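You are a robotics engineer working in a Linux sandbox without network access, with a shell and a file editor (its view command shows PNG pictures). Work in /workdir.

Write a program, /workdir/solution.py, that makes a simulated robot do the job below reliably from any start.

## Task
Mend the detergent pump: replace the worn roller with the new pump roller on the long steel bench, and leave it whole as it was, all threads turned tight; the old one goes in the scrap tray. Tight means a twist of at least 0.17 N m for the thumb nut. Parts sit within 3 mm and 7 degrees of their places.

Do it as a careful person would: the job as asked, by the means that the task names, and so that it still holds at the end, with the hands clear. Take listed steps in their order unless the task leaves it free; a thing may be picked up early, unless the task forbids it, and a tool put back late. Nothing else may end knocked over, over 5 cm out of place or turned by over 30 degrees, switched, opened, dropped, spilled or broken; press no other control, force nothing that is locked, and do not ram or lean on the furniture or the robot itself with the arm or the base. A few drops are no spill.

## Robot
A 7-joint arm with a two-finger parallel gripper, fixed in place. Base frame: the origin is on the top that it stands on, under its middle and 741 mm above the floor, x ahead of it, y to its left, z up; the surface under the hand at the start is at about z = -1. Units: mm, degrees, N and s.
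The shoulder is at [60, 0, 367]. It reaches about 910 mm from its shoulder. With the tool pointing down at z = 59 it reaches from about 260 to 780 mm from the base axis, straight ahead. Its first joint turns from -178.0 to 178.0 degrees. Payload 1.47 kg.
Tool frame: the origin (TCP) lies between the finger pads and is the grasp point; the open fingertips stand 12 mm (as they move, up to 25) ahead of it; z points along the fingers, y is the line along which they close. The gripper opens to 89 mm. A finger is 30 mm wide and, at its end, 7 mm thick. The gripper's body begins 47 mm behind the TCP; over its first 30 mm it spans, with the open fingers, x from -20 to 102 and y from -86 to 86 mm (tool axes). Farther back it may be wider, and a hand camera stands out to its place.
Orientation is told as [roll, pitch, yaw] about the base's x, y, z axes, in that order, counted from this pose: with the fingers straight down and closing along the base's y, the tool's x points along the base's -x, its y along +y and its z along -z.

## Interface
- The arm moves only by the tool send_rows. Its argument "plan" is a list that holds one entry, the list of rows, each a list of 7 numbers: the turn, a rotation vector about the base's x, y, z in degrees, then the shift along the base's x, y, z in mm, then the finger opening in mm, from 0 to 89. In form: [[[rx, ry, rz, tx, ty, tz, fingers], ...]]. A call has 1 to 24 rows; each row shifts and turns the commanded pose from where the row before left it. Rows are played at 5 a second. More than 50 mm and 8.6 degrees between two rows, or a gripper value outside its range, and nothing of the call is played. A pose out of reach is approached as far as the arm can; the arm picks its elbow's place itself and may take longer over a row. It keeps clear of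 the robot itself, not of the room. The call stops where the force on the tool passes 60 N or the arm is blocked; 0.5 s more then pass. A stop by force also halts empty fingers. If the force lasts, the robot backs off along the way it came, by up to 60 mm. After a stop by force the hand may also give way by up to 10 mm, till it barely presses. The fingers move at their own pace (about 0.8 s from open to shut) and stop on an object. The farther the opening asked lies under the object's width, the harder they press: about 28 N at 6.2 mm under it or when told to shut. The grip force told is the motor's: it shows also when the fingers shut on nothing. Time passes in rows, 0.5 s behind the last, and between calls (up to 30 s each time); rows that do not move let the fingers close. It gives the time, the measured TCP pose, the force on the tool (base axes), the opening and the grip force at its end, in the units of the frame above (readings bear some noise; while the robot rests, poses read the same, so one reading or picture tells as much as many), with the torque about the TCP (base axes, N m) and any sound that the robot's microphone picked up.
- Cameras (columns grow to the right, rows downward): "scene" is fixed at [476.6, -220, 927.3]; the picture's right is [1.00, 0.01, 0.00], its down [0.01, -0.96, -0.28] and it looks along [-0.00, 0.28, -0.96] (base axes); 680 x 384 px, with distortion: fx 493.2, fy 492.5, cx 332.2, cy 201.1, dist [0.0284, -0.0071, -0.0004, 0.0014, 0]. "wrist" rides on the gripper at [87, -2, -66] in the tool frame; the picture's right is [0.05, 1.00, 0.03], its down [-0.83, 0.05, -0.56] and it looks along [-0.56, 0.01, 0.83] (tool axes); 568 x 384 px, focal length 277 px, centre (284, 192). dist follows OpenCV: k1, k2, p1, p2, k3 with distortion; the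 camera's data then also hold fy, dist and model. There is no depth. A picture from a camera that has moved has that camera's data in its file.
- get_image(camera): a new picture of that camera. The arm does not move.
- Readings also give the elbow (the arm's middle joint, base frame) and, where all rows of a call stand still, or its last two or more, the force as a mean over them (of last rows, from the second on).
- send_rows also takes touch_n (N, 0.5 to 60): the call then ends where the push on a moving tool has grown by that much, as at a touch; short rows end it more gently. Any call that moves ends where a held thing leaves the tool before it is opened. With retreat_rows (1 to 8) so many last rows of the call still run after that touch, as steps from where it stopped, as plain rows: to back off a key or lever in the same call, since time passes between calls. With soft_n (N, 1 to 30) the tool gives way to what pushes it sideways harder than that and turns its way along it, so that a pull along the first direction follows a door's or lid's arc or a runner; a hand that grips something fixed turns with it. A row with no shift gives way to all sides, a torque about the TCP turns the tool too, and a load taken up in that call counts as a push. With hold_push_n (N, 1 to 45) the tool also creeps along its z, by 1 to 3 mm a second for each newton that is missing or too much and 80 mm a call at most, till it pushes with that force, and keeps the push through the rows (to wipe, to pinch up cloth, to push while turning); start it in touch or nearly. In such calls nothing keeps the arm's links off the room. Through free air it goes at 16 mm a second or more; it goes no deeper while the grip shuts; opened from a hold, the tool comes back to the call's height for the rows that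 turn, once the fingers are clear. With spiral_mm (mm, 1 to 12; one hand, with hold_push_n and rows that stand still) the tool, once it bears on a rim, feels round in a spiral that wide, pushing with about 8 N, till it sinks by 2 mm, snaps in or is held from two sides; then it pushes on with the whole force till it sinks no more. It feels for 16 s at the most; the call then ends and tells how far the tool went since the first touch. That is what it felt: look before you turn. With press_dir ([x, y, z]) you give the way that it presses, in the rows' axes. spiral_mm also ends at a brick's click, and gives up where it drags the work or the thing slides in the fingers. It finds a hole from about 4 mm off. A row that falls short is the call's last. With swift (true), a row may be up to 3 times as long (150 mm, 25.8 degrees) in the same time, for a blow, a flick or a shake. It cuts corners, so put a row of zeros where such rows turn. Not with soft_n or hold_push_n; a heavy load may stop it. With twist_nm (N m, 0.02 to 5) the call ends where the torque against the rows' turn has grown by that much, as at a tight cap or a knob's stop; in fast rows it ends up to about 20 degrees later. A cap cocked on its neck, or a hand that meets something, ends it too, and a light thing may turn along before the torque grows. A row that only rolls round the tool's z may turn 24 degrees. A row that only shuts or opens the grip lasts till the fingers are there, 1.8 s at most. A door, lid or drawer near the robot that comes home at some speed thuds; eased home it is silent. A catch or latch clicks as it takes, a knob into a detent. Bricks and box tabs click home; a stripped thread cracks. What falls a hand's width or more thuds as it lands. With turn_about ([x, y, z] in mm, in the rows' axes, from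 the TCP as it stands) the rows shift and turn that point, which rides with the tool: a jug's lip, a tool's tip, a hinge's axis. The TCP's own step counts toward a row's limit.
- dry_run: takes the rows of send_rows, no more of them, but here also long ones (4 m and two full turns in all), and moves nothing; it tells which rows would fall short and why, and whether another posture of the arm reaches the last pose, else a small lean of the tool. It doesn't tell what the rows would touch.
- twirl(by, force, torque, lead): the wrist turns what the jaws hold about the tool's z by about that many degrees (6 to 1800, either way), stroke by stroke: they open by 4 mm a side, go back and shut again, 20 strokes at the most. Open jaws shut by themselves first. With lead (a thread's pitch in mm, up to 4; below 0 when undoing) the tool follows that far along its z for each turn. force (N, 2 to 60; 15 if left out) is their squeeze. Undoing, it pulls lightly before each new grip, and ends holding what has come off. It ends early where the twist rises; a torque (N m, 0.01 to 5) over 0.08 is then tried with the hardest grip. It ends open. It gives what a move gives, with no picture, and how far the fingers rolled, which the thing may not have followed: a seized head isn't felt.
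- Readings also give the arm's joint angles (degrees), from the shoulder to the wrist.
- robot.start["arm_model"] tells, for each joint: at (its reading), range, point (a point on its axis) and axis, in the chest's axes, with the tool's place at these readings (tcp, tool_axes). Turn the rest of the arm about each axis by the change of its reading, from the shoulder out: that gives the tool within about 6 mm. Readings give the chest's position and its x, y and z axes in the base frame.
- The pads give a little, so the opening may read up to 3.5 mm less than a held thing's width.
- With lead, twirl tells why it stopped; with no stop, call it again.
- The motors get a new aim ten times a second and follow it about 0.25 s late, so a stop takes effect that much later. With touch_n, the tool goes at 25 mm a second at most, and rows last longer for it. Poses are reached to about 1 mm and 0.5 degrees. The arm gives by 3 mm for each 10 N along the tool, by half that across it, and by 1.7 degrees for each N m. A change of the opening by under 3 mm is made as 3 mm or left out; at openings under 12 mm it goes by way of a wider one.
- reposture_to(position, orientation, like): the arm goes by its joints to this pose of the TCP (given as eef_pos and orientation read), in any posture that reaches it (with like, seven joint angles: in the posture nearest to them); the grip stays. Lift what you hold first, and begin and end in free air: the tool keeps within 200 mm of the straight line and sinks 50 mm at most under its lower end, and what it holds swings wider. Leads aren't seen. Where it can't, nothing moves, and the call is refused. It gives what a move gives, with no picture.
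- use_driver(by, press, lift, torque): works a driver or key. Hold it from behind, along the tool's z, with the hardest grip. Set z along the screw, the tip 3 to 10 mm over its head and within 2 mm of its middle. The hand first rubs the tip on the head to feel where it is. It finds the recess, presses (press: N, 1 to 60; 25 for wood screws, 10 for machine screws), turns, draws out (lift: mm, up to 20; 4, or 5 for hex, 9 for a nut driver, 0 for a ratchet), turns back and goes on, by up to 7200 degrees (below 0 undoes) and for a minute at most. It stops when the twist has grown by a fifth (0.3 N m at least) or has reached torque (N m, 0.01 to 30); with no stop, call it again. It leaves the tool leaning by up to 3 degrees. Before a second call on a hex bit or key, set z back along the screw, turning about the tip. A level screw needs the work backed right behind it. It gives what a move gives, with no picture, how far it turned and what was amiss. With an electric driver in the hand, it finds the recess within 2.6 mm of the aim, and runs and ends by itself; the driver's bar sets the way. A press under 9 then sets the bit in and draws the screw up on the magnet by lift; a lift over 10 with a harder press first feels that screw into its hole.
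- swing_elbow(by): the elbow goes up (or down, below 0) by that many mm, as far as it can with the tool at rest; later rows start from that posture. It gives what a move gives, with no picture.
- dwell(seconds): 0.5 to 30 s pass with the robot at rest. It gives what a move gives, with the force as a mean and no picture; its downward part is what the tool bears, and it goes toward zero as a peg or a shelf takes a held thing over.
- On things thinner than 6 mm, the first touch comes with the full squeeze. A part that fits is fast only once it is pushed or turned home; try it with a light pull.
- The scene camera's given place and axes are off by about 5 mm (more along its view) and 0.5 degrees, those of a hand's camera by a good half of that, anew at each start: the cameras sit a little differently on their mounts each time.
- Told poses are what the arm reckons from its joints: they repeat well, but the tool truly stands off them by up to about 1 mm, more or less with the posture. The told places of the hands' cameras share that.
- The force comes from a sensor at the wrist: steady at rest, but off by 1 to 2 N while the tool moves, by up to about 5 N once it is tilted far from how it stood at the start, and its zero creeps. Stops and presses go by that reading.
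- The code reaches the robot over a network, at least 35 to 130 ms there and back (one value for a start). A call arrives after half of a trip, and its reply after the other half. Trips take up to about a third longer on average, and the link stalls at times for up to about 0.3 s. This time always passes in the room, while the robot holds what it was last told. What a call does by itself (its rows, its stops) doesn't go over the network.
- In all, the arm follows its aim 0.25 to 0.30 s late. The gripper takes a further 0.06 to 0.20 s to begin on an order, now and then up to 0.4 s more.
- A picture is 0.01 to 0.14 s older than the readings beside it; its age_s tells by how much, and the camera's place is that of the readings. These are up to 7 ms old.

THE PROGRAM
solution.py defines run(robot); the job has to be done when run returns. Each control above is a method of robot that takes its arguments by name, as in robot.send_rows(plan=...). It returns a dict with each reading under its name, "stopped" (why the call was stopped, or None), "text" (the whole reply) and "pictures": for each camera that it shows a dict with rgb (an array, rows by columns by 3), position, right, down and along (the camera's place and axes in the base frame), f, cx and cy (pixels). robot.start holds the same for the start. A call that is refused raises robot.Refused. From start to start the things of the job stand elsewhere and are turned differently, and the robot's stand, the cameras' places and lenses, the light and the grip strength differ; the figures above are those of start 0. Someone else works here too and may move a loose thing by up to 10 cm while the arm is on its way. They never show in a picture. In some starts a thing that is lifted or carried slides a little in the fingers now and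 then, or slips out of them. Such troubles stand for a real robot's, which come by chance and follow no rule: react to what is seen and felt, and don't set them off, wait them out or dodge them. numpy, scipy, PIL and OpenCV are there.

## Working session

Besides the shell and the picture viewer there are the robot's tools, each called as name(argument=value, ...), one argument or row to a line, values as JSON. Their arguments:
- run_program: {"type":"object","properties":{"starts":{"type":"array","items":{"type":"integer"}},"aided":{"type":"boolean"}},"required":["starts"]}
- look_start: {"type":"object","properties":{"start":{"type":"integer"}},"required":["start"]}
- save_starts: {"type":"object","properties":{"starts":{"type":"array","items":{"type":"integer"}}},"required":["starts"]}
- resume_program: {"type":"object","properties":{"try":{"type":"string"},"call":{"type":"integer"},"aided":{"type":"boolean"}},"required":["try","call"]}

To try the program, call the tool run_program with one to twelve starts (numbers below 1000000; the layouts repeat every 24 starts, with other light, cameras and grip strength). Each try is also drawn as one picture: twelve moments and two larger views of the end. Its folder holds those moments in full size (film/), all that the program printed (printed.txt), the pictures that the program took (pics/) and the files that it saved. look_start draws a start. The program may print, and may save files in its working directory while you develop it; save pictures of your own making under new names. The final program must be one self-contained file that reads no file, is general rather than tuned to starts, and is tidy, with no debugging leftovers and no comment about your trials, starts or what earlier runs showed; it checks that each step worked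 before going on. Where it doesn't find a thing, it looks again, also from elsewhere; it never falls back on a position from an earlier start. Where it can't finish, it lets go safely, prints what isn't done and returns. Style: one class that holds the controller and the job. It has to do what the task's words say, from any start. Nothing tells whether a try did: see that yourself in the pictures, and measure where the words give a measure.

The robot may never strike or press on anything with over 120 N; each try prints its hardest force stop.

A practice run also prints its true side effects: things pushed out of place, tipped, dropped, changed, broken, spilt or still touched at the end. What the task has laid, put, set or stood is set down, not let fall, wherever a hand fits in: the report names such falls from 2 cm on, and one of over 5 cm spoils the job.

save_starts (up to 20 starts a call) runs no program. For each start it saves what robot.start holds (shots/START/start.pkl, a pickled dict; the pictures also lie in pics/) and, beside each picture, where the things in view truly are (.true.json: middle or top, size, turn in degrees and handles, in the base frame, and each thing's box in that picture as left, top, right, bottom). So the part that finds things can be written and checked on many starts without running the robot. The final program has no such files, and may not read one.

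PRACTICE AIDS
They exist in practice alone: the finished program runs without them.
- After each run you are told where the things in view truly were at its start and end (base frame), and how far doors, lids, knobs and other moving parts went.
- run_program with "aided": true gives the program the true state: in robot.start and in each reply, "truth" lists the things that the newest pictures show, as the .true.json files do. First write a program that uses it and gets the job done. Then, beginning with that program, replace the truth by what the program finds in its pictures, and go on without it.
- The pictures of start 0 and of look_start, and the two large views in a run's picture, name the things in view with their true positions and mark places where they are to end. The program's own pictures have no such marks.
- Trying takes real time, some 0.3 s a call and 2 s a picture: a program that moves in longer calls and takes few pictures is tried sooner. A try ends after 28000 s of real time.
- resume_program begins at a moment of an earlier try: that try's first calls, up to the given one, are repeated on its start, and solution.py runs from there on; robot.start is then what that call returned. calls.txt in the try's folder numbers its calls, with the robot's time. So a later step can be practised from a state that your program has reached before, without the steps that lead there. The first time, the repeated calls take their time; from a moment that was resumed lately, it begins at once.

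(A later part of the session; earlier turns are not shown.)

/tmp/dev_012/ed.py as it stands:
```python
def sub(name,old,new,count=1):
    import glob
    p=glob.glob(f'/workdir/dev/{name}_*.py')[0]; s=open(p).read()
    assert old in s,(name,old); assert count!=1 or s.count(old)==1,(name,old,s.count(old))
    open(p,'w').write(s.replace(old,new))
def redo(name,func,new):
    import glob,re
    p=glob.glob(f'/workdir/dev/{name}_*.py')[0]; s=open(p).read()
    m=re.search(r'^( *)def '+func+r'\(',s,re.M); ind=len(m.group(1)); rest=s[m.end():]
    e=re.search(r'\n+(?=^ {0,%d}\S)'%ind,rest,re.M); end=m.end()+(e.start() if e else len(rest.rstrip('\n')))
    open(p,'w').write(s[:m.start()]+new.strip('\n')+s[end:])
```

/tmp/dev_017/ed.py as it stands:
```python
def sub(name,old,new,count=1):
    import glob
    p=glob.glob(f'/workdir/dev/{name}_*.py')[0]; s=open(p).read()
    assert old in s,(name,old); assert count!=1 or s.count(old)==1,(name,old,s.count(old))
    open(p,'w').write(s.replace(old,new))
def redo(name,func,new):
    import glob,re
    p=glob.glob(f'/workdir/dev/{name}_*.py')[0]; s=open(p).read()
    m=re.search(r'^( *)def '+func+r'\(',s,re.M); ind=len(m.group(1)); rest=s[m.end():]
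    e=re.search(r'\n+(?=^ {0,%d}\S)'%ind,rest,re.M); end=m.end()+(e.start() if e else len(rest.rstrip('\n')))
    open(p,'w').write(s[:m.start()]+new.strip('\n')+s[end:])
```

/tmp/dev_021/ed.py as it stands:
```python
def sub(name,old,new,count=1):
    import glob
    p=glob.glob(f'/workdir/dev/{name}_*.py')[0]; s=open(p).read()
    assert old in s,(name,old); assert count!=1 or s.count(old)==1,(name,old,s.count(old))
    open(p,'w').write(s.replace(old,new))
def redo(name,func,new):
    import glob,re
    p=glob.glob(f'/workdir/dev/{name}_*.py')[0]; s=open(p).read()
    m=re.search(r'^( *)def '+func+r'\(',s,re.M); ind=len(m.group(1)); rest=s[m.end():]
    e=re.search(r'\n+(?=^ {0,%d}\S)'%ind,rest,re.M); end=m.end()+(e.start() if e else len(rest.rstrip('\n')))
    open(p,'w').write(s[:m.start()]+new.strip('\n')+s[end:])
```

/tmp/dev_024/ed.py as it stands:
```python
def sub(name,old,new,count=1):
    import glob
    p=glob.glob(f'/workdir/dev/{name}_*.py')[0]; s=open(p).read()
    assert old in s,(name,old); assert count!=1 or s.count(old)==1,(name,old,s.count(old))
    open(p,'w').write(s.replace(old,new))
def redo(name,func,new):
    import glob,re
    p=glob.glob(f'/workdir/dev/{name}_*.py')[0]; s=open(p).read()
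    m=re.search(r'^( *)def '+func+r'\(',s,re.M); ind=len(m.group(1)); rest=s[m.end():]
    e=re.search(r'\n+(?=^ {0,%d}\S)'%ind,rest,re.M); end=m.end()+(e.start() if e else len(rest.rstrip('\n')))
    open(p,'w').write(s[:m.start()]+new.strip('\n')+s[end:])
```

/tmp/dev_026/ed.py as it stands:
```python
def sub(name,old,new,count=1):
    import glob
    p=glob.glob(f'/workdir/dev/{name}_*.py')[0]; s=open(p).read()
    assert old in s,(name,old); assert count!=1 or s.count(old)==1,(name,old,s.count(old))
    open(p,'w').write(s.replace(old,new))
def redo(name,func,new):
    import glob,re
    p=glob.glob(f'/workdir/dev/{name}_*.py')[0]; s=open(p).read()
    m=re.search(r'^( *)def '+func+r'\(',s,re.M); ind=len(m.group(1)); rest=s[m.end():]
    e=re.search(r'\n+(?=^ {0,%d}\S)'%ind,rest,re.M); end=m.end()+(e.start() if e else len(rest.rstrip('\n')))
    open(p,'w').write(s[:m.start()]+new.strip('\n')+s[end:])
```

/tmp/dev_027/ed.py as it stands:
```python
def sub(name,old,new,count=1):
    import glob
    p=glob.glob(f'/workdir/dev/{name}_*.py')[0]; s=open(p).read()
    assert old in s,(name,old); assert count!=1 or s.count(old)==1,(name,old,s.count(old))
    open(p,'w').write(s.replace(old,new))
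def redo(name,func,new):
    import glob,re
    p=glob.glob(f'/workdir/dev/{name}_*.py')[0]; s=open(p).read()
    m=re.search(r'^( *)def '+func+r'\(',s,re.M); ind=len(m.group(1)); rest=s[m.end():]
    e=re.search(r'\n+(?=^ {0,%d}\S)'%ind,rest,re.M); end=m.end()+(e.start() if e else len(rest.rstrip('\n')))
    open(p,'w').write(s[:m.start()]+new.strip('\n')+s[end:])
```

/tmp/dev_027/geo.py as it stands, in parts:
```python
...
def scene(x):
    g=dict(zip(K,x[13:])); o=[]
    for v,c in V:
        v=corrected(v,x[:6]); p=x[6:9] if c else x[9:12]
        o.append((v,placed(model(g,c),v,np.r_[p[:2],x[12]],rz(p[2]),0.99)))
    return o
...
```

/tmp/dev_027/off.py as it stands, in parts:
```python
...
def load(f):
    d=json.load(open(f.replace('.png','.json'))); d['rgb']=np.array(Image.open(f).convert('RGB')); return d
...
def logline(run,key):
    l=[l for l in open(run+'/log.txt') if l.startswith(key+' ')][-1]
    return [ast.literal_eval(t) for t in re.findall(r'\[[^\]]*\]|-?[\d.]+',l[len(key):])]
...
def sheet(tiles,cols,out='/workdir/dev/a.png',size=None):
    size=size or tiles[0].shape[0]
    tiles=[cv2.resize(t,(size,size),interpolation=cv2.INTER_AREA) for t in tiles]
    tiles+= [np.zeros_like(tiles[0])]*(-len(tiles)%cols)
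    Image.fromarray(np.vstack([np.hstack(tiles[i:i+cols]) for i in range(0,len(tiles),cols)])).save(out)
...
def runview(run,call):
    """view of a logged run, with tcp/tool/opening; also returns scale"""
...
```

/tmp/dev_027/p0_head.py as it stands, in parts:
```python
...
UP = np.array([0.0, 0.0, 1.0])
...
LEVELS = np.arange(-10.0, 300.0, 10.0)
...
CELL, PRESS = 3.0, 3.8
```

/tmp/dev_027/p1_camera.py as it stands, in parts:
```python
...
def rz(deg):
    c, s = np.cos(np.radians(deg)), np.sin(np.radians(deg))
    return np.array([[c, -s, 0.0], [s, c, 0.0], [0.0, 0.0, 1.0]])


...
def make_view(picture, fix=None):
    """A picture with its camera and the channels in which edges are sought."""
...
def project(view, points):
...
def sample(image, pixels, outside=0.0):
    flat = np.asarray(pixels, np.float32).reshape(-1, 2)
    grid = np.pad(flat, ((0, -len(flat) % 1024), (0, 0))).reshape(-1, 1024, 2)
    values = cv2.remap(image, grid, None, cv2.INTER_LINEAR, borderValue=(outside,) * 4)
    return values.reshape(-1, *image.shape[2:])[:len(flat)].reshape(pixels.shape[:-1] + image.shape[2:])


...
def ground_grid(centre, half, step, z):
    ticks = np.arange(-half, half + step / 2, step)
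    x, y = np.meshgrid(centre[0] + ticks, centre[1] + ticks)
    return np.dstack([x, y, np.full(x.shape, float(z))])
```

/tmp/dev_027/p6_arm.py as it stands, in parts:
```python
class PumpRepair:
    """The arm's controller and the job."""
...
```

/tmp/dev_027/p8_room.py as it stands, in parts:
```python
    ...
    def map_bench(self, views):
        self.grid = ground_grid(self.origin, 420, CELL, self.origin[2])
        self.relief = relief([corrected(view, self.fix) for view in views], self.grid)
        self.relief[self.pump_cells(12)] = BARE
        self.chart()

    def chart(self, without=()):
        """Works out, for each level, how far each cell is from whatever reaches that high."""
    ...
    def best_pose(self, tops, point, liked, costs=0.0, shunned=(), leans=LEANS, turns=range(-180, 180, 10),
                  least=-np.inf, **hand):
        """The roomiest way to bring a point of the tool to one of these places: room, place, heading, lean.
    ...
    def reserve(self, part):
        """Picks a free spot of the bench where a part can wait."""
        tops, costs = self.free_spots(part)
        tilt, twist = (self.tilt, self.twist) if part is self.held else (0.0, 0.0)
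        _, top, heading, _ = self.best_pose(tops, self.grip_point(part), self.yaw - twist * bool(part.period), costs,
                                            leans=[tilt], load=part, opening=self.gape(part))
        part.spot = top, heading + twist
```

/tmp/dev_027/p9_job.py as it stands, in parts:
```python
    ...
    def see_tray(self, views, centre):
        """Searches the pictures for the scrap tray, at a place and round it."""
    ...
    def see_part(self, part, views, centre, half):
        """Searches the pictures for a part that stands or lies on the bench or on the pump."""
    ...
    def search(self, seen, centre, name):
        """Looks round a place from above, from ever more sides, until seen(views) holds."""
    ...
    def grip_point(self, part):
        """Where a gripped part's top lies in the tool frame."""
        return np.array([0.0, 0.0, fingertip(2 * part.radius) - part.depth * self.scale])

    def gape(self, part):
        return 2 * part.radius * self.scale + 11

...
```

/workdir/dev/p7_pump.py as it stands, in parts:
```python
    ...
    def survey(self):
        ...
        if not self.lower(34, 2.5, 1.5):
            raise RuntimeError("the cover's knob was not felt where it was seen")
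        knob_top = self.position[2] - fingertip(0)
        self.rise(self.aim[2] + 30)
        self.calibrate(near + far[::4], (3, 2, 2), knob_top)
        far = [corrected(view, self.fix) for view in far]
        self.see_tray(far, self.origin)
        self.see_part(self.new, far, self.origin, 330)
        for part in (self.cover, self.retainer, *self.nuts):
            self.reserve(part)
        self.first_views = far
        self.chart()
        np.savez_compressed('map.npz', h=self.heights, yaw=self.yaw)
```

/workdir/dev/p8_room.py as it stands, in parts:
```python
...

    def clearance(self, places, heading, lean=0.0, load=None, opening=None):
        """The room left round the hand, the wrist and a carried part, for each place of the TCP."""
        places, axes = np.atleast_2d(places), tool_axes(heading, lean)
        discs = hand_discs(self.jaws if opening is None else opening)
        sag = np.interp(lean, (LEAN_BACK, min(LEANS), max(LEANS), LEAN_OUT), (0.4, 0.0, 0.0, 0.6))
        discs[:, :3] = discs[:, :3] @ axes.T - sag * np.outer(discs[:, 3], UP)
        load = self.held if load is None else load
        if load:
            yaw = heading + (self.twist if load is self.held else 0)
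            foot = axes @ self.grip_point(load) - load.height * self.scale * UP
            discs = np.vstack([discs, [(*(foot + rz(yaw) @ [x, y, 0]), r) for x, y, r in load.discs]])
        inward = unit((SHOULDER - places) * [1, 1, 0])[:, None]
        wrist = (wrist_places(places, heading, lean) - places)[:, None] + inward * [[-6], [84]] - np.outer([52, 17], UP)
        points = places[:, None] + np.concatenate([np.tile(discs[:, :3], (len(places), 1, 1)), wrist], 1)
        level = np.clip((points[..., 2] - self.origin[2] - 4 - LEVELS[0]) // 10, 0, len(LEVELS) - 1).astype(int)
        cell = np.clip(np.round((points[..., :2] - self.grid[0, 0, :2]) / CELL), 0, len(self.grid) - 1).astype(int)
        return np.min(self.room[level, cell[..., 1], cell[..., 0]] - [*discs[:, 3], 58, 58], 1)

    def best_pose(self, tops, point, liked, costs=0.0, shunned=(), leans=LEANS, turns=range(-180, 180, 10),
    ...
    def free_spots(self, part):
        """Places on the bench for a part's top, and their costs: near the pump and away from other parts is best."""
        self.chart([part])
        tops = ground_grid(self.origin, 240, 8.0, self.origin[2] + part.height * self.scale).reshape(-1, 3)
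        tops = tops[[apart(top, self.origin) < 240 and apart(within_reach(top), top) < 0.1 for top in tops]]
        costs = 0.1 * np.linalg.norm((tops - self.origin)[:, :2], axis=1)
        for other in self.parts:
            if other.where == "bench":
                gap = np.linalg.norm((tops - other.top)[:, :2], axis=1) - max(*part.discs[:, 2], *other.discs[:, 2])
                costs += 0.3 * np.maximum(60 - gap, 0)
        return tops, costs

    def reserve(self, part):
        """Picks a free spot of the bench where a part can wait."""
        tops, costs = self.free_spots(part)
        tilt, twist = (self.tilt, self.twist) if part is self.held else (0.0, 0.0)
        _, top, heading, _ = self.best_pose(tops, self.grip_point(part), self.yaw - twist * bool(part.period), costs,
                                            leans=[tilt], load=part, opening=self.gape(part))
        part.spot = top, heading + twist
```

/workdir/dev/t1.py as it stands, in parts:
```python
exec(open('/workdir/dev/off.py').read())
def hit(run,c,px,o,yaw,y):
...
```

```bash
cd /workdir && cat dev/p1_camera.py | sed -n 1,122p; cat dev/p3_models.py | sed -n 90,167p
```

```text
# ---------------------------------------------------------------- geometry and cameras

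def rz(deg):
    c, s = np.cos(np.radians(deg)), np.sin(np.radians(deg))
    return np.array([[c, -s, 0.0], [s, c, 0.0], [0.0, 0.0, 1.0]])


def rotation(vector):
    return Rot.from_rotvec(np.asarray(vector, float), degrees=True).as_matrix()


def wrap(deg, period=360.0):
    return (deg + period / 2) % period - period / 2


def ramp(value, low, high):
    return np.clip((value - low) / (high - low), 0, 1)


def bearing(v):
    return float(np.degrees(np.arctan2(v[1], v[0])))


def unit(v):
    return v / np.maximum(np.linalg.norm(v, axis=-1, keepdims=True), 1e-9)


def apart(a, b):
    """Distance between two points as seen from above."""
    return float(np.hypot(a[0] - b[0], a[1] - b[1]))


def tool_axes(heading, lean=0.0):
    """The camera's side of the tool faces the heading; lean swings the fingers that way."""
    return rz(heading + 180) @ FINGERS_DOWN @ rotation([0, lean, 0])


def azimuth(place):
    return bearing(place - SHOULDER)


def within_reach(place):
    """The nearest place at that height where the arm can easily hold the tool upright."""
    farthest = np.sqrt(WRIST_SPAN ** 2 - (place[2] + WRIST_BEHIND - SHOULDER[2]) ** 2) + WRIST_INWARD
    radius = np.clip(apart(place, SHOULDER), NEAREST, farthest)
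    swing = np.clip(azimuth(place), -WIDEST_SWING, WIDEST_SWING)
    return SHOULDER + rz(swing) @ [radius, 0, place[2] - SHOULDER[2]]


def wrist_places(places, heading, lean):
    fingers = tool_axes(heading, lean)[:, 2]
    flange = places - WRIST_BEHIND * fingers - SHOULDER
    return SHOULDER + flange - WRIST_INWARD * unit(flange - np.multiply.outer(flange @ fingers, fingers))


def reaches(places, heading, lean, stretch=1.0):
    span = np.linalg.norm(wrist_places(places, heading, lean) - SHOULDER, axis=-1)
    return (span > WRIST_FOLDED) & (span <= WRIST_SPAN + stretch)


def make_view(picture, fix=None):
    """A picture with its camera and the channels in which edges are sought."""
    rgb = cv2.GaussianBlur(np.asarray(picture["rgb"], np.float32), (0, 0), 0.6)
    axes = np.array([picture["right"], picture["down"], picture["along"]], float)
    view = {
        "rgb": rgb,
        "channels": np.dstack([rgb.mean(2), rgb[..., 2] - rgb[..., 0]]),
        "told": (np.array(picture["position"], float), axes),
        "focal": np.array([picture["f"], picture.get("fy", picture["f"])], float),
        "centre": np.array([picture["cx"], picture["cy"]], float) - 0.5,
        "dist": picture.get("dist"),
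        "hidden": np.zeros(rgb.shape[:2], np.uint8),
    }
    return corrected(view, np.zeros(6) if fix is None else fix)


def corrected(view, fix):
    """The view with its camera shifted by fix[:3] and turned by fix[3:], in camera axes."""
    eye, axes = view["told"]
    return dict(view, eye=eye + axes.T @ fix[:3], axes=rotation(fix[3:]) @ axes)


def project(view, points):
    q = (np.asarray(points, float) - view["eye"]) @ view["axes"].T
    xy = np.clip(q[..., :2] / np.maximum(q[..., 2:], 1e-3), -2.0, 2.0)
    if view["dist"] is not None:
        k1, k2, p1, p2, k3 = view["dist"]
        x, y = xy[..., 0], xy[..., 1]
        r2 = np.minimum(x * x + y * y, 1.5)
        gain = 1 + r2 * (k1 + r2 * (k2 + r2 * k3))
        xy = np.stack([x * gain + 2 * p1 * x * y + p2 * (r2 + 2 * x * x),
                       y * gain + 2 * p2 * x * y + p1 * (r2 + 2 * y * y)], -1)
    return xy * view["focal"] + view["centre"]


def sample(image, pixels, outside=0.0):
    flat = np.asarray(pixels, np.float32).reshape(-1, 2)
    grid = np.pad(flat, ((0, -len(flat) % 1024), (0, 0))).reshape(-1, 1024, 2)
    values = cv2.remap(image, grid, None, cv2.INTER_LINEAR, borderValue=(outside,) * 4)
    return values.reshape(-1, *image.shape[2:])[:len(flat)].reshape(pixels.shape[:-1] + image.shape[2:])


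def in_sight(view, pixels, border=3):
    size = np.array(view["rgb"].shape[1::-1])
    inside = np.all((pixels > border) & (pixels < size - 1 - border), -1)
    return inside & (sample(view["hidden"], pixels) == 0)


def hide(view, blocks):
    """The view with what lies behind these blocks, each given by its corners, marked as hidden."""
    mask = view["hidden"].copy()
    for corners in blocks:
        cv2.fillConvexPoly(mask, cv2.convexHull(np.round(project(view, corners)).astype(np.int32)), 255)
    return dict(view, hidden=mask)


def ground_grid(centre, half, step, z):
    ticks = np.arange(-half, half + step / 2, step)
    x, y = np.meshgrid(centre[0] + ticks, centre[1] + ticks)
    return np.dstack([x, y, np.full(x.shape, float(z))])

def tray_outline(eye):
    rows = []
    for turn in range(4):
        outward, along = rz(90 * turn).T[:2]
        places = TRAY_HALF[turn % 2] * outward + np.outer(np.linspace(-30, 30, 14), along)
        rows.append(edge_rows(places, along, outward, BLUE, -1, (eye - places) @ outward < 0.25 * eye[2]))
    return np.vstack(rows)


def fingertip(opening):
    """How far the fingertips stand ahead of the TCP."""
    return float(np.interp(opening, (0, 18, 30, 45, 65, 89), (24.3, 24.9, 24.6, 23.2, 19.5, 12.0)))


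def pinch_point(lean):
    """The spot of the pads that comes lowest at that lean, in the tool frame."""
    return np.array([-0.28 * lean, 0.0, 18.0])


def finger_blocks(opening):
    """The corners of the fingers and their knuckles, in the tool frame."""
    tip, inner = fingertip(opening), opening / 2
    blocks = (((15.5, inner, inner + 8, tip + 1), (15.5, inner, inner + 15, tip - 45)),
              ((16, inner + 8, inner + 26, tip - 38), (20, 14, inner + 45, -70)))
    return np.array([[(sx * x, side * y, z) for x, *ys, z in block for y in ys for sx in (-1, 1)]
                     for block in blocks for side in (-1, 1)])


def hand_discs(opening):
    """The hand's underside as level discs: x, y, z in the tool frame, and radius."""
    half, tip = opening / 2, fingertip(opening)
    finger = np.array([(-8, half + 3, tip, 8), (8, half + 3, tip, 8), (0, half + 2, 0, 16),
                       (0, half + 18, -15, 18), (0, half + 26, -45, 22)])
    body = [(0, 0, -47, 28), (0, 0, -75, 45), (0, 0, -130, 52), (-38, 0, -88, 22),
            (45, 0, -50, 22), (85, 0, -47, 24), (108, 0, -60, 24)]
    return np.vstack([finger, finger * [1, -1, 1, 1], body])


def make_fall(outline, height, tip, period):
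    """A way in which a part lies when it is tipped over by that angle, its outline's origin that high."""
    return SimpleNamespace(outline=outline, height=height, tip=tip, period=period, yaw=0.0)


def make_part(name, outline, colour, radius, height, seat, entry, depth=13.0, period=0, discs=(), falls=()):
    """A loose part. It is gripped that deep, and meets its pins at the height entry over its seat.

    where is "pump" (proud of its seat by that much), "hand", "bench", "tray", "toppled" or "lost".
    """
    return SimpleNamespace(
        name=name, outline=outline, colour=colour, radius=radius, height=height, seat=seat, entry=entry,
        depth=depth, period=period, discs=np.array([(0, 0, radius), *discs], float), falls=falls,
        where="pump", proud=0.0, top=None, yaw=0.0, fall=None, spot=None, tried=[])


def make_nut(x):
    half = NUT_HEAD / 2
    drums = (NUT_RADIUS, -half, half), (NUT_COLLAR, half - NUT_HEIGHT, -half)
    falls = [make_fall(lying_outline(drums, -1, tip), height, tip, 360) for tip, height in NUT_RESTS]
    falls.append(make_fall(upturned_nut_outline, NUT_HEIGHT, 180, 0))
    return make_part("thumb nut", nut_outline, "black", NUT_RADIUS, NUT_HEIGHT, np.array([x, 0, NUT_TOP]),
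                     STUD_TOP + NUT_HEIGHT - NUT_TOP, falls=falls)


def make_roller(name, colour):
    lying = lying_outline([(ROLLER_RADIUS, -ROLLER_HEIGHT / 2, ROLLER_HEIGHT / 2)], 0, 90)
    return make_part(name, roller_outline, colour, ROLLER_RADIUS, ROLLER_HEIGHT, None,
                     PIN_TOP + ROLLER_HEIGHT - ROLLER_TOP, falls=[make_fall(lying, ROLLER_RADIUS, 90, 180)])


def make_cover():
    return make_part("cover", cover_outline, "black", KNOB_RADIUS, COVER_HEIGHT, KNOB_TOP * UP, STUD_TOP - POST_TOP,
                     period=180, discs=[(0, 0, COVER_RADIUS), (STUD_X, 0, EAR_RADIUS), (-STUD_X, 0, EAR_RADIUS)])


def make_retainer():
    eyes = [(*pin_place(angle, 0)[:2], EYE_RADIUS) for angle in PIN_ANGLES]
    return make_part("retainer", retainer_outline, "orange", HUB_RADIUS, RETAINER_HEIGHT, HUB_TOP * UP,
                     PIN_TOP - ROLLER_TOP, depth=10.0, period=120, discs=eyes)
```

```bash
cd /workdir && ls shots | head -30; python3 - <<'E'
import json,glob
f=sorted(glob.glob('shots/5/**/*.true.json',recursive=True))
print(f)
t=json.load(open(f[0]))
t=t['things'] if isinstance(t,dict) else t
for x in t: print({k:v for k,v in x.items() if k!='box'})
E
cat dev/off.py
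```

```text
0
1
10
11
12
13
14
15
16
17
18
19
2
20
21
22
23
24
25
26
27
28
29
3
30
31
32
33
34
35
['shots/5/pics/000_scene.true.json', 'shots/5/pics/000_wrist.true.json']
{'name': 'pump roller', 'centre': [299.0, -552.0, 51.0], 'size': [20.0, 20.0, 24.0], 'yaw': -73.0, 'tilt': 0, 'foot_top_z': [39.0, 63.0]}
{'name': 'pump roller', 'centre': [311.0, -591.0, 51.0], 'size': [20.0, 20.0, 24.0], 'yaw': -73.0, 'tilt': 0, 'foot_top_z': [39.0, 63.0]}
{'name': 'pump roller', 'centre': [236.0, -408.0, 3.0], 'size': [20.0, 20.0, 24.0], 'yaw': 74.0, 'tilt': 0, 'foot_top_z': [-9.0, 15.0]}
{'name': 'roller retainer', 'centre': [322.0, -566.0, 71.0], 'size': [56.0, 51.0, 17.0], 'yaw': -73.0, 'tilt': 0, 'foot_top_z': [63.0, 80.0]}
{'name': 'pump cover', 'centre': [316.0, -568.0, 70.0], 'size': [145.0, 99.0, 71.0], 'yaw': -73.0, 'tilt': 0, 'foot_top_z': [35.0, 106.0]}
{'name': 'thumb nut', 'centre': [299.0, -509.0, 99.0], 'size': [26.0, 26.0, 20.0], 'yaw': -128.0, 'tilt': 0, 'foot_top_z': [89.0, 109.0]}
{'name': 'thumb nut', 'centre': [334.0, -627.0, 98.0], 'size': [26.0, 26.0, 20.0], 'yaw': -73.0, 'tilt': 0, 'foot_top_z': [88.0, 108.0]}
{'name': 'worn roller', 'centre': [339.0, -561.0, 51.0], 'size': [20.0, 20.0, 24.0], 'yaw': -73.0, 'tilt': 0, 'foot_top_z': [39.0, 63.0]}
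{'name': 'scrap tray', 'top': [261.0, -721.0, -5.0], 'size': [74.0, 84.0], 'yaw': -96.0}
{'name': 'kitchen roll', 'centre': [45.0, -432.0, 106.0], 'size': [112.0, 112.0, 230.0], 'yaw': -136.0, 'tilt': 0, 'foot_top_z': [-9.0, 221.0]}
{'name': 'dish soap bottle', 'centre': [34.0, -595.0, 121.0], 'size': [92.0, 56.0, 260.0], 'yaw': -59.0, 'tilt': 0, 'foot_top_z': [-9.0, 252.0]}
import sys,glob,json,re,ast,time
from PIL import Image
exec(''.join(open(f).read() for f in sorted(glob.glob('/workdir/dev/p[0-5]*_*.py'))))
def finger_mask(v,p,a,o): return hide(v,p+finger_blocks(o)@a.T)['hidden']
def load(f):
    d=json.load(open(f.replace('.png','.json'))); d['rgb']=np.array(Image.open(f).convert('RGB')); return d
def getview(f,fix,opening=89):
    d=load(f); v=make_view(d,np.array(fix))
    # tool pose guessed from the camera (upright tool)
    z=re.sub(r'\d+_wrist','000_wrist',f); s=load(z if glob.glob(z) else '/workdir/start0/pics/000_wrist.png')
    A0=np.array([s['right'],s['down'],s['along']]); A=np.array([d['right'],d['down'],d['along']])
    axes=A.T@A0@FINGERS_DOWN
    pos=np.array(d['position'])-axes@np.array([87,-1,-66.])
    v['hidden']=finger_mask(v,pos,axes,opening); v['tcp']=pos; v['tool']=axes
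    return v
def logline(run,key):
    l=[l for l in open(run+'/log.txt') if l.startswith(key+' ')][-1]
    return [ast.literal_eval(t) for t in re.findall(r'\[[^\]]*\]|-?[\d.]+',l[len(key):])]
def overlay(v,outlines,sc=4,size=130,centre=None,mask=False):
    rows=np.vstack(outlines); rows=rows[rows[:,11]>0]; p=project(v,rows[:,:3])
    c=np.round((p.min(0)+p.max(0))/2 if centre is None else centre).astype(int)
    img=v['rgb'].copy()
    if mask: img[...,2]+=(v['hidden']>0)*50
    im=cv2.getRectSubPix(np.clip(255*(img/255)**0.7,0,255).astype(np.uint8),(size+1,size+1),(float(c[0]),float(c[1])))
    im=cv2.resize(im,None,fx=sc,fy=sc,interpolation=cv2.INTER_CUBIC)
    f,n,w,vis=match_edges(v,rows,2); ok=(np.abs(np.sum((p-f)*n,1))<1)&(w>0.5)
    for q,o,s in zip((p-c+size/2+0.5)*sc,ok,vis):
        if s: cv2.circle(im,(int(q[0]),int(q[1])),1,(0,255,0) if o else (255,0,255),-1)
    return im
def sheet(tiles,cols,out='/workdir/dev/a.png',size=None):
    size=size or tiles[0].shape[0]
    tiles=[cv2.resize(t,(size,size),interpolation=cv2.INTER_AREA) for t in tiles]
    tiles+= [np.zeros_like(tiles[0])]*(-len(tiles)%cols)
    Image.fromarray(np.vstack([np.hstack(tiles[i:i+cols]) for i in range(0,len(tiles),cols)])).save(out)
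def picfile(run,call):
    calls=[int(l.split()[0]) for l in open(f'/workdir/runs/{run}/calls.txt') if 'image' in l]
    fs=[f for f in sorted(glob.glob(f'/workdir/runs/{run}/pics/*.png'),key=lambda f:int(f.split('/')[-1].split('_')[0])) if '/000_' not in f]
    return fs[calls.index(call)]
def runview(run,call):
    """view of a logged run, with tcp/tool/opening; also returns scale"""
    sh,o,yaw,sc,fix=logline('/workdir/runs/'+run,'closed')[:5]
    l=[l for l in open(f'/workdir/runs/{run}/trace.txt') if l.startswith(f'{call} pic')][0]
    pos,ori,op=[ast.literal_eval(t) for t in re.findall(r'\[[^\]]*\]|-?[\d.]+',l.split('pic')[1])]
    v=make_view(load(picfile(run,call)),np.array(fix)); v['tcp']=np.array(pos); v['tool']=Rot.from_euler('xyz',ori,degrees=True).as_matrix()@FINGERS_DOWN
    v['hidden']=finger_mask(v,v['tcp'],v['tool'],op); v['scale']=sc; v['origin']=np.array(o); v['yaw']=yaw; v['opening']=op
    return v
```

```bash
cd /workdir && cat > /tmp/ell.py <<'E'
exec(open('/workdir/dev/off.py').read())
tiles=[]
for run in sorted(glob.glob('/workdir/runs/02[67]_start*')):
    try: sh,o,yaw,sc,fix=logline(run,'closed')[:5]
    except Exception as e: print(run,e); continue
    f=sorted(glob.glob(run+'/pics/*scene.png'))[0]
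    v=make_view(load(f)); o=np.array(o)
    g=ground_grid(np.zeros(3),450,3,0)[::-1]@rz(yaw).T+o
    im=np.clip(sample(v['rgb'],project(v,g))*1.3,0,255).astype(np.uint8).copy()
    cv2.ellipse(im,(150,150),(110,80),0,0,360,(0,255,0),1)
    cv2.putText(im,run[-2:],(5,20),0,0.7,(255,255,0),2)
    tiles.append(im)
sheet(tiles,6,size=260)
E
python3 /tmp/ell.py
```

```text
(no output)
```

View /workdir/dev/a.png

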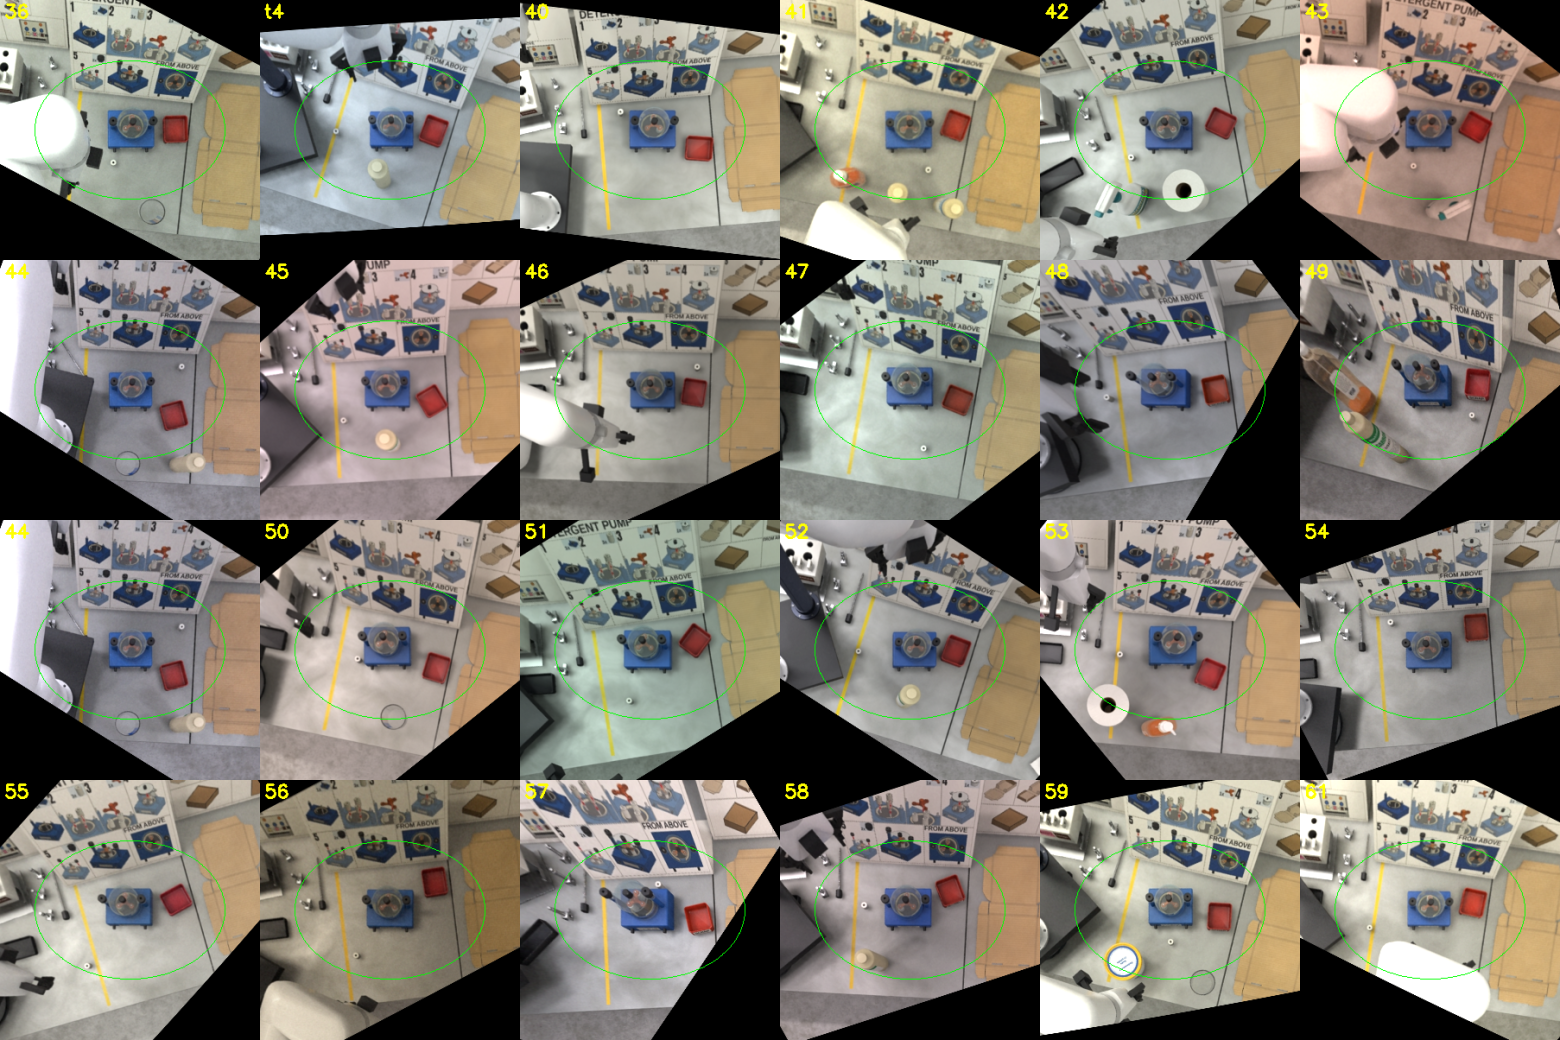

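```bash
cd /workdir && nproc && cat > dev/world.py <<'E'
import sys,glob,json,re,ast,time,pickle,os
exec(open('/workdir/dev/off.py').read())
exec(''.join(open(f).read() for f in sorted(glob.glob('/workdir/dev/p[6-9]*_*.py'))))
LOG=[]
def log(*a): LOG.append(a)
def trace(*a): pass
def world(run):
    """a PumpRepair as after the survey of a logged run"""
    d='/workdir/runs/'+run
    sh,o,yaw,sc,fix=logline(d,'closed')[:5]
    lines=open(d+'/trace.txt').read().splitlines()
    l=[l for l in lines if re.match(r'\d+ t\d',l)][0]
    m=re.search(r"> (\[.*?\]) e .* o (\[.*?\]) F .* g ([\d.]+) j (\[.*?\])",l)
    start={'eef_pos':eval(m[1]),'orientation':eval(m[2]),'opening':89.0,'joint angles':eval(m[4])}
    j=PumpRepair(SimpleNamespace(start=start))
    j.origin,j.yaw,j.scale,j.fix=np.array(o),yaw,sc,np.array(fix)
    c=f'/tmp/world_{run}.pkl'
    if not os.path.exists(c):
        calls=[int(l.split()[0]) for l in lines if re.match(r'\d+ pic',l) and abs(eval(re.search(r'\[.*?\]',l)[0])[2]-400)<4][:13]
        far=[runview(run,k) for k in calls]
        j.map_bench(far); j.see_tray(far,j.origin); j.see_part(j.new,far,j.origin,330)
        pickle.dump((j.grid,j.relief,j.tray,j.new.where,j.new.top),open(c,'wb'))
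    j.grid,j.relief,j.tray,j.new.where,j.new.top=pickle.load(open(c,'rb'))
    j.chart()
    return j
RUNS=[r.split('/')[-1] for r in sorted(glob.glob('/workdir/runs/02[167]_start*'))]
E
cat > /tmp/res.py <<'E'
exec(open('/workdir/dev/world.py').read())
from multiprocessing import Pool
def one(run):
    j=world(run); out=run
    for order in ([j.cover,j.retainer,*j.nuts],[*j.nuts,j.retainer,j.cover]):
        for p in order: p.spot=None
        LOG.clear(); t=time.time()
        for p in order: j.reserve(p)
        first=[round(float(a[1])) for a in LOG]; LOG.clear()
        for p in [*j.nuts,j.cover,j.retainer]: j.reserve(p)
        out+=f'  {first} -> {[round(float(a[1])) for a in LOG]}'
    return out+f' {time.time()-t:.1f}s'
with Pool(4) as p:
    for s in p.imap(one,RUNS): print(s)
E
OMP_NUM_THREADS=1 OPENBLAS_NUM_THREADS=1 python3 /tmp/res.py
```

```text
2multiprocessing.pool.RemoteTraceback: 
"""
Traceback (most recent call last):
  File "/tmp/res.py", line 4, in one
    j=world(run); out=run
  File "<string>", line 14, in world
TypeError: 'NoneType' object is not subscriptable
"""

The above exception was the direct cause of the following exception:

Traceback (most recent call last):
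  File "/tmp/res.py", line 14, in <module>
    for s in p.imap(one,RUNS): print(s)
             ~~~~~~^^^^^^^^^^
TypeError: 'NoneType' object is not subscriptable
```

```bash
cd /workdir && sed -i "s/02\[167\]_start/02[67]_start/" dev/world.py && head -3 runs/026_start4/trace.txt | cut -c1-250; sed -i 's/Pool(4)/Pool(2)/' /tmp/res.py; OMP_NUM_THREADS=1 OPENBLAS_NUM_THREADS=1 python3 /tmp/res.py
```

```text
1 pic [32.4, 446.0, 256.9] [0.0, 0.0, -0.1] 88.9
2 t3 n3 [0.0, 0.0, 0.0, 78.1] 89  > [31.9, 445.9, 335.1] e [-0.5, -0.1, 0.1] o [0.1, 0.1, -0.1] F [0.2, 0.0, -0.1] T -0.01 g 88.9 j [85, -5, 9, 121, 1, 64, -87] 
3 t6 n13 [-96.5, 82.6, 29.0, 0.0] 89  > [115.2, 475.0, 334.4] e [0.2, 0.0, -0.6] o [-0.1, -0.1, -96.7] F [-0.1, 0.1, -0.3] T 0.0 g 88.9 j [76, 2, 8, 114, 0, 65, 0] 
026_start36  [31, 24, 35, 22] -> [35, 22, 31, 24]  [35, 34, 24, 35] -> [35, 34, 35, 24] 3.1s
026_start4  [25, 26, 16, 27] -> [16, 27, 25, 26]  [24, 25, 17, 19] -> [24, 14, 20, 17] 3.2s
026_start40  [33, 24, 34, 10] -> [34, 10, 33, 24]  [35, 34, 33, 34] -> [26, 33, 35, 31] 3.3smultiprocessing.pool.RemoteTraceback: 
"""
Traceback (most recent call last):
  File "/tmp/res.py", line 4, in one
    j=world(run); out=run
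  File "<string>", line 20, in world
  File "<string>", line 44, in runview
  File "<string>", line 38, in picfile
ValueError: 37 is not in list
"""

The above exception was the direct cause of the following exception:

Traceback (most recent call last):
  File "/tmp/res.py", line 14, in <module>
    for s in p.imap(one,RUNS): print(s)
             ~~~~~~^^^^^^^^^^
ValueError: 37 is not in list
```

```bash
cd /workdir && sed -n 30,42p runs/026_start41/calls.txt | cut -c1-150; sed -n 30,50p runs/026_start41/trace.txt | cut -c1-120; python3 - <<'E'
s=open('/tmp/res.py').read()
s=s.replace("    j=world(run); out=run\n","    try: j=world(run); out=run\n    except ValueError: return run+' skip'\n")
open('/tmp/res.py','w').write(s)
E
OMP_NUM_THREADS=1 OPENBLAS_NUM_THREADS=1 python3 /tmp/res.py
```

```text
30 31.9 s get_image
31 33.6 s send_rows
32 34.4 s send_rows
33 34.5 s get_image
34 36.4 s send_rows
35 37.2 s send_rows
36 37.2 s get_image
37 38.8 s reposture_to
38 40.3 s send_rows
39 41.0 s send_rows
40 41.1 s get_image
41 42.5 s send_rows
42 43.2 s send_rows
28 t31 n6 [40.0, -91.6, 44.4, 0.0] 89  > [291.8, 594.2, 399.9] e [0.2, -0.4, -0.1] o [0.0, 0.0, -92.0] F [0.2, -0.3, 0.1
29 t32 n1 [0.0, 0.0, 0.0, 0.0] 89  > [291.8, 594.1, 400.0] e [0.2, -0.5, 0.0] o [-0.1, 0.0, -92.2] F [0.1, -0.1, 0.0] T 
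30 pic [291.8, 594.1, 400.0] [-0.1, 0.0, -92.2] 88.7
31 t34 n6 [40.0, -86.9, -13.1, 0.0] 89  > [205.5, 581.3, 400.2] e [0.8, -0.2, 0.2] o [0.1, -0.2, -52.0] F [0.1, -0.2, 0.
32 t34 n1 [0.0, 0.0, 0.0, 0.0] 89  > [205.1, 581.5, 400.1] e [0.4, 0.0, 0.1] o [0.0, -0.2, -52.1] F [-0.1, -0.2, -0.1] T
33 pic [205.1, 581.5, 400.1] [0.0, -0.2, -52.1] 88.7
34 t36 n6 [40.0, -35.0, -91.2, 0.0] 89  > [169.7, 490.3, 399.9] e [-0.0, 0.0, -0.1] o [-0.1, -0.1, -12.1] F [0.2, 0.1, -
35 t37 n1 [0.0, 0.0, 0.0, 0.0] 89  > [169.7, 490.6, 399.7] e [-0.0, 0.3, -0.3] o [-0.2, -0.1, -12.2] F [0.3, -0.1, -0.2]
36 pic [169.7, 490.6, 399.7] [-0.2, -0.1, -12.2] 88.7
37 pic [169.8, 490.6, 399.8] [-0.2, -0.1, -12.2] 88.7
REPOSTURE 40.6 [73.6, 4.7, 4.0, 99.3, -0.5, 76.2, -90.1] @37
38 t40 n4 [30.1, -15.7, -73.6, 0.2] 89  > [154.5, 416.9, 400.1] e [0.4, -0.1, 0.1] o [0.1, -0.1, 17.9] F [-0.1, -0.3, 0.
39 t41 n1 [0.0, 0.0, 0.0, 0.0] 89  > [154.3, 417.2, 400.1] e [0.2, 0.2, 0.1] o [0.1, -0.1, 17.8] F [0.0, 0.0, 0.0] T 0.0
40 pic [154.3, 417.2, 400.1] [0.1, -0.1, 17.8] 88.7
41 t42 n4 [-10.0, 162.6, 48.9, 0.0] 89  > [317.0, 466.5, 399.8] e [0.3, 0.6, -0.2] o [-0.1, 0.0, 7.9] F [0.3, -0.2, -0.2
42 t43 n1 [0.0, 0.0, 0.0, 0.0] 89  > [316.4, 466.2, 399.9] e [-0.3, 0.3, -0.1] o [0.0, -0.2, 8.0] F [0.2, -0.2, 0.0] T 0
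43 pic [316.4, 466.2, 399.9] [0.0, -0.2, 8.0] 88.7
44 t45 n7 [-55.0, -6.2, -17.4, 0.0] 89  > [310.3, 448.1, 400.1] e [-0.2, -0.4, 0.1] o [0.1, -0.2, -47.2] F [0.2, 0.0, -0
45 t46 n1 [0.0, 0.0, 0.0, 0.0] 89  > [310.5, 448.2, 399.9] e [-0.0, -0.3, -0.1] o [0.0, -0.2, -47.0] F [0.2, -0.1, -0.1]
46 pic [310.5, 448.2, 399.9] [0.0, -0.2, -47.0] 88.7
views [0.88, 0.91, 0.9, 0.83, 0.89, 0.86, 0.49] @46
026_start36  [31, 24, 35, 22] -> [35, 22, 31, 24]  [35, 34, 24, 35] -> [35, 34, 35, 24] 3.3s
026_start4  [25, 26, 16, 27] -> [16, 27, 25, 26]  [24, 25, 17, 19] -> [24, 14, 20, 17] 3.1s
026_start40  [33, 24, 34, 10] -> [34, 10, 33, 24]  [35, 34, 33, 34] -> [26, 33, 35, 31] 3.4s
026_start41 skip
026_start42 skip
026_start43  [25, 35, 14, 35] -> [14, 35, 25, 33]  [35, 31, 35, 35] -> [35, 31, 35, 27] 3.2s
026_start44  [27, 29, 18, 9] -> [13, 11, 27, 24]  [35, 29, 24, 12] -> [23, 18, 19, 29] 3.0s
026_start45  [31, 28, 12, 17] -> [12, 17, 31, 28]  [12, 26, 18, 31] -> [12, 26, 31, 18] 3.1s
026_start46  [35, 33, 35, 20] -> [35, 20, 35, 33]  [35, 35, 34, 35] -> [23, 28, 35, 35] 3.0s
026_start47  [35, 35, 22, 12] -> [22, 12, 35, 35]  [33, 35, 35, 18] -> [29, 35, 18, 35] 3.4s
026_start48 skip
026_start49  [35, 27, 9, 12] -> [9, 12, 34, 33]  [35, 35, 16, 35] -> [24, 35, 32, 14] 3.2s
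027_start44  [27, 29, 18, 14] -> [18, 14, 27, 29]  [35, 28, 24, 12] -> [23, 18, 19, 29] 3.1s
027_start50  [23, 29, 14, 32] -> [14, 32, 23, 29]  [35, 26, 28, 13] -> [27, 14, 16, 35] 3.2s
027_start51  [34, 33, 26, 14] -> [26, 14, 35, 29]  [35, 35, 35, 23] -> [30, 35, 23, 32] 2.8s
027_start52  [25, 25, 16, 27] -> [16, 27, 25, 25]  [23, 22, 17, 30] -> [13, 22, 31, 17] 3.1s
027_start53  [31, 14, 16, 3] -> [16, 3, 28, 14]  [34, 12, 33, 23] -> [11, 12, 25, 32] 3.1s
027_start54  [33, 35, 21, 25] -> [21, 25, 33, 34]  [35, 35, 34, 35] -> [33, 35, 35, 35] 3.3s
027_start55  [33, 34, 16, 13] -> [16, 13, 33, 34]  [34, 35, 35, 25] -> [28, 35, 25, 32] 3.1s
027_start56  [35, 35, 14, 20] -> [14, 20, 35, 35]  [35, 35, 35, 35] -> [33, 35, 35, 34] 3.4s
027_start57  [35, 14, 10, 35] -> [10, 35, 35, 14]  [35, 35, 35, 33] -> [22, 35, 20, 14] 2.7s
027_start58  [30, 32, 25, 22] -> [25, 22, 30, 32]  [35, 30, 25, 21] -> [35, 30, 24, 25] 3.2s
027_start59  [24, 14, 13, 11] -> [13, 11, 24, 14]  [31, 18, 16, 25] -> [34, 18, 25, 16] 3.3s
027_start61  [34, 31, 20, 27] -> [20, 27, 34, 31]  [35, 35, 18, 35] -> [33, 35, 34, 18] 3.3s
```

```bash
cd /workdir && python3 - <<'E'
exec(open('/workdir/dev/ed.py').read())
sub('p8','''        level = np.clip((points[..., 2] - self.origin[2] - 4 - LEVELS[0]) // 10, 0, len(LEVELS) - 1).astype(int)
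        cell = np.clip(np.round((points[..., :2] - self.grid[0, 0, :2]) / CELL), 0, len(self.grid) - 1).astype(int)
        return np.min(self.room[level, cell[..., 1], cell[..., 0]] - [*discs[:, 3], 58, 58], 1)
''','''        return np.min(self.room_at(points) - [*discs[:, 3], 58, 58], 1)
''')
sub('p8','''    def clearance(self''','''    def room_at(self, points):
        """How far each point is, sideways, from whatever reaches up to it."""
        level = np.clip((points[..., 2] - self.origin[2] - 4 - LEVELS[0]) // 10, 0, len(LEVELS) - 1).astype(int)
        cell = np.clip(np.round((points[..., :2] - self.grid[0, 0, :2]) / CELL), 0, len(self.grid) - 1).astype(int)
        return self.room[level, cell[..., 1], cell[..., 0]]

    def clearance(self''')
sub('p8','''near the pump and away from other parts is best."""''','''near the pump and clear of things is best."""''')
sub('p8','''        costs = 0.1 * np.linalg.norm((tops - self.origin)[:, :2], axis=1)
        for other in self.parts:
            if other.where == "bench":
                gap = np.linalg.norm((tops - other.top)[:, :2], axis=1) - max(*part.discs[:, 2], *other.discs[:, 2])
                costs += 0.3 * np.maximum(60 - gap, 0)
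        return tops, costs
''','''        gaps = self.room_at(tops + (20 - part.height * self.scale) * UP) - part.discs[:, 2].max()
        return tops, 0.1 * np.linalg.norm((tops - self.origin)[:, :2], axis=1) + 0.3 * np.maximum(50 - gaps, 0)
''')
sub('p8','''        """Picks a free spot of the bench where a part can wait."""''','''        """Picks a free spot of the bench where a part can wait, and tells the room there."""''')
sub('p8','''        _, top, heading, _ = self.best_pose(tops, self.grip_point(part), self.yaw - twist * bool(part.period), costs,
                                            leans=[tilt], load=part, opening=self.gape(part))
        part.spot = top, heading + twist
''','''        room, top, heading, _ = self.best_pose(tops, self.grip_point(part), self.yaw - twist * bool(part.period), costs,
                                               leans=[tilt], load=part, opening=self.gape(part))
        part.spot = top, heading + twist
        return room

    def share_bench(self):
        """Reserves spots for all that comes off the pump: small parts first, unless that leaves too little room."""
        parts = [*self.nuts, self.retainer, self.cover]
        for order in (parts, parts[::-1]):
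            for part in parts:
                part.spot = None
            if min(self.reserve(part) for part in order) > 8:
                break
        self.chart()
''')
sub('p7','''        for part in (self.cover, self.retainer, *self.nuts):
            self.reserve(part)
        self.first_views = far
        self.chart()
''','''        self.first_views = far
        self.share_bench()
''')
s=open('dev/world.py').read()
s=s.replace("<4][:13]","<4 and not any(x.startswith('REPOSTURE') and x.endswith('@'+l.split()[0]) for x in lines)][:13]")
open('dev/world.py','w').write(s)
E
cat > /tmp/res.py <<'E'
exec(open('/workdir/dev/world.py').read())
from multiprocessing import Pool
def one(run):
    j=world(run); LOG.clear()
    j.share_bench()
    first=[round(float(a[1])) for a in LOG]; LOG.clear()
    for p in [*j.nuts,j.cover,j.retainer]: j.reserve(p)
    j.chart()
    g=ground_grid(np.zeros(3),330,3,0)[::-1]@rz(j.yaw).T
    im=sample(j.heights.astype(np.float32),g[...,:2]/3+140)
    im=cv2.applyColorMap(np.clip((im+30)*1.2,0,255).astype(np.uint8),cv2.COLORMAP_TURBO)[...,::-1].copy()
    cv2.putText(im,run[-2:],(5,20),0,0.7,(255,255,255),2)
    return run+f'  {first} -> {[round(float(a[1])) for a in LOG]}',im
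with Pool(2) as p: R=p.map(one,RUNS)
for s,_ in R: print(s)
sheet([i for _,i in R],6,size=260)
E
OMP_NUM_THREADS=1 OPENBLAS_NUM_THREADS=1 python3 /tmp/res.py
```

```text
026_start36  [35, 35, 30, 35] -> [35, 35, 35, 30]
026_start4  [26, 22, 34, 19] -> [26, 14, 25, 34]
026_start40  [35, 35, 35, 35] -> [35, 33, 35, 31]
026_start41  [33, 20, 26, 12] -> [33, 20, 12, 26]
026_start42  [22, 21, 21, 14] -> [22, 21, 14, 21]
026_start43  [35, 35, 35, 35] -> [35, 35, 35, 29]
026_start44  [35, 28, 21, 13] -> [23, 24, 19, 21]
026_start45  [26, 14, 16, 31] -> [26, 14, 31, 16]
026_start46  [35, 35, 35, 35] -> [28, 34, 35, 35]
026_start47  [35, 33, 35, 30] -> [28, 35, 35, 35]
026_start48  [35, 35, 35, 35] -> [31, 35, 35, 35]
026_start49  [35, 35, 13, 34] -> [30, 33, 35, 12]
027_start44  [35, 28, 21, 13] -> [23, 24, 19, 21]
027_start50  [35, 26, 26, 13] -> [27, 34, 16, 28]
027_start51  [35, 35, 35, 34] -> [34, 35, 34, 35]
027_start52  [25, 22, 35, 19] -> [25, 14, 26, 35]
027_start53  [34, 33, 17, 1, 31, 14, 12, 3] -> [3, 12, 28, 14]
027_start54  [35, 35, 35, 35] -> [30, 35, 35, 35]
027_start55  [35, 35, 35, 35] -> [28, 34, 35, 35]
027_start56  [35, 35, 35, 34] -> [35, 34, 34, 35]
027_start57  [35, 35, 35, 35] -> [13, 35, 35, 30]
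027_start58  [35, 25, 24, 35] -> [35, 25, 35, 24]
027_start59  [31, 26, 28, -1, 27, 16, 25, 11] -> [11, 25, 27, 16]
027_start61  [35, 25, 19, 35] -> [35, 25, 35, 19]
```

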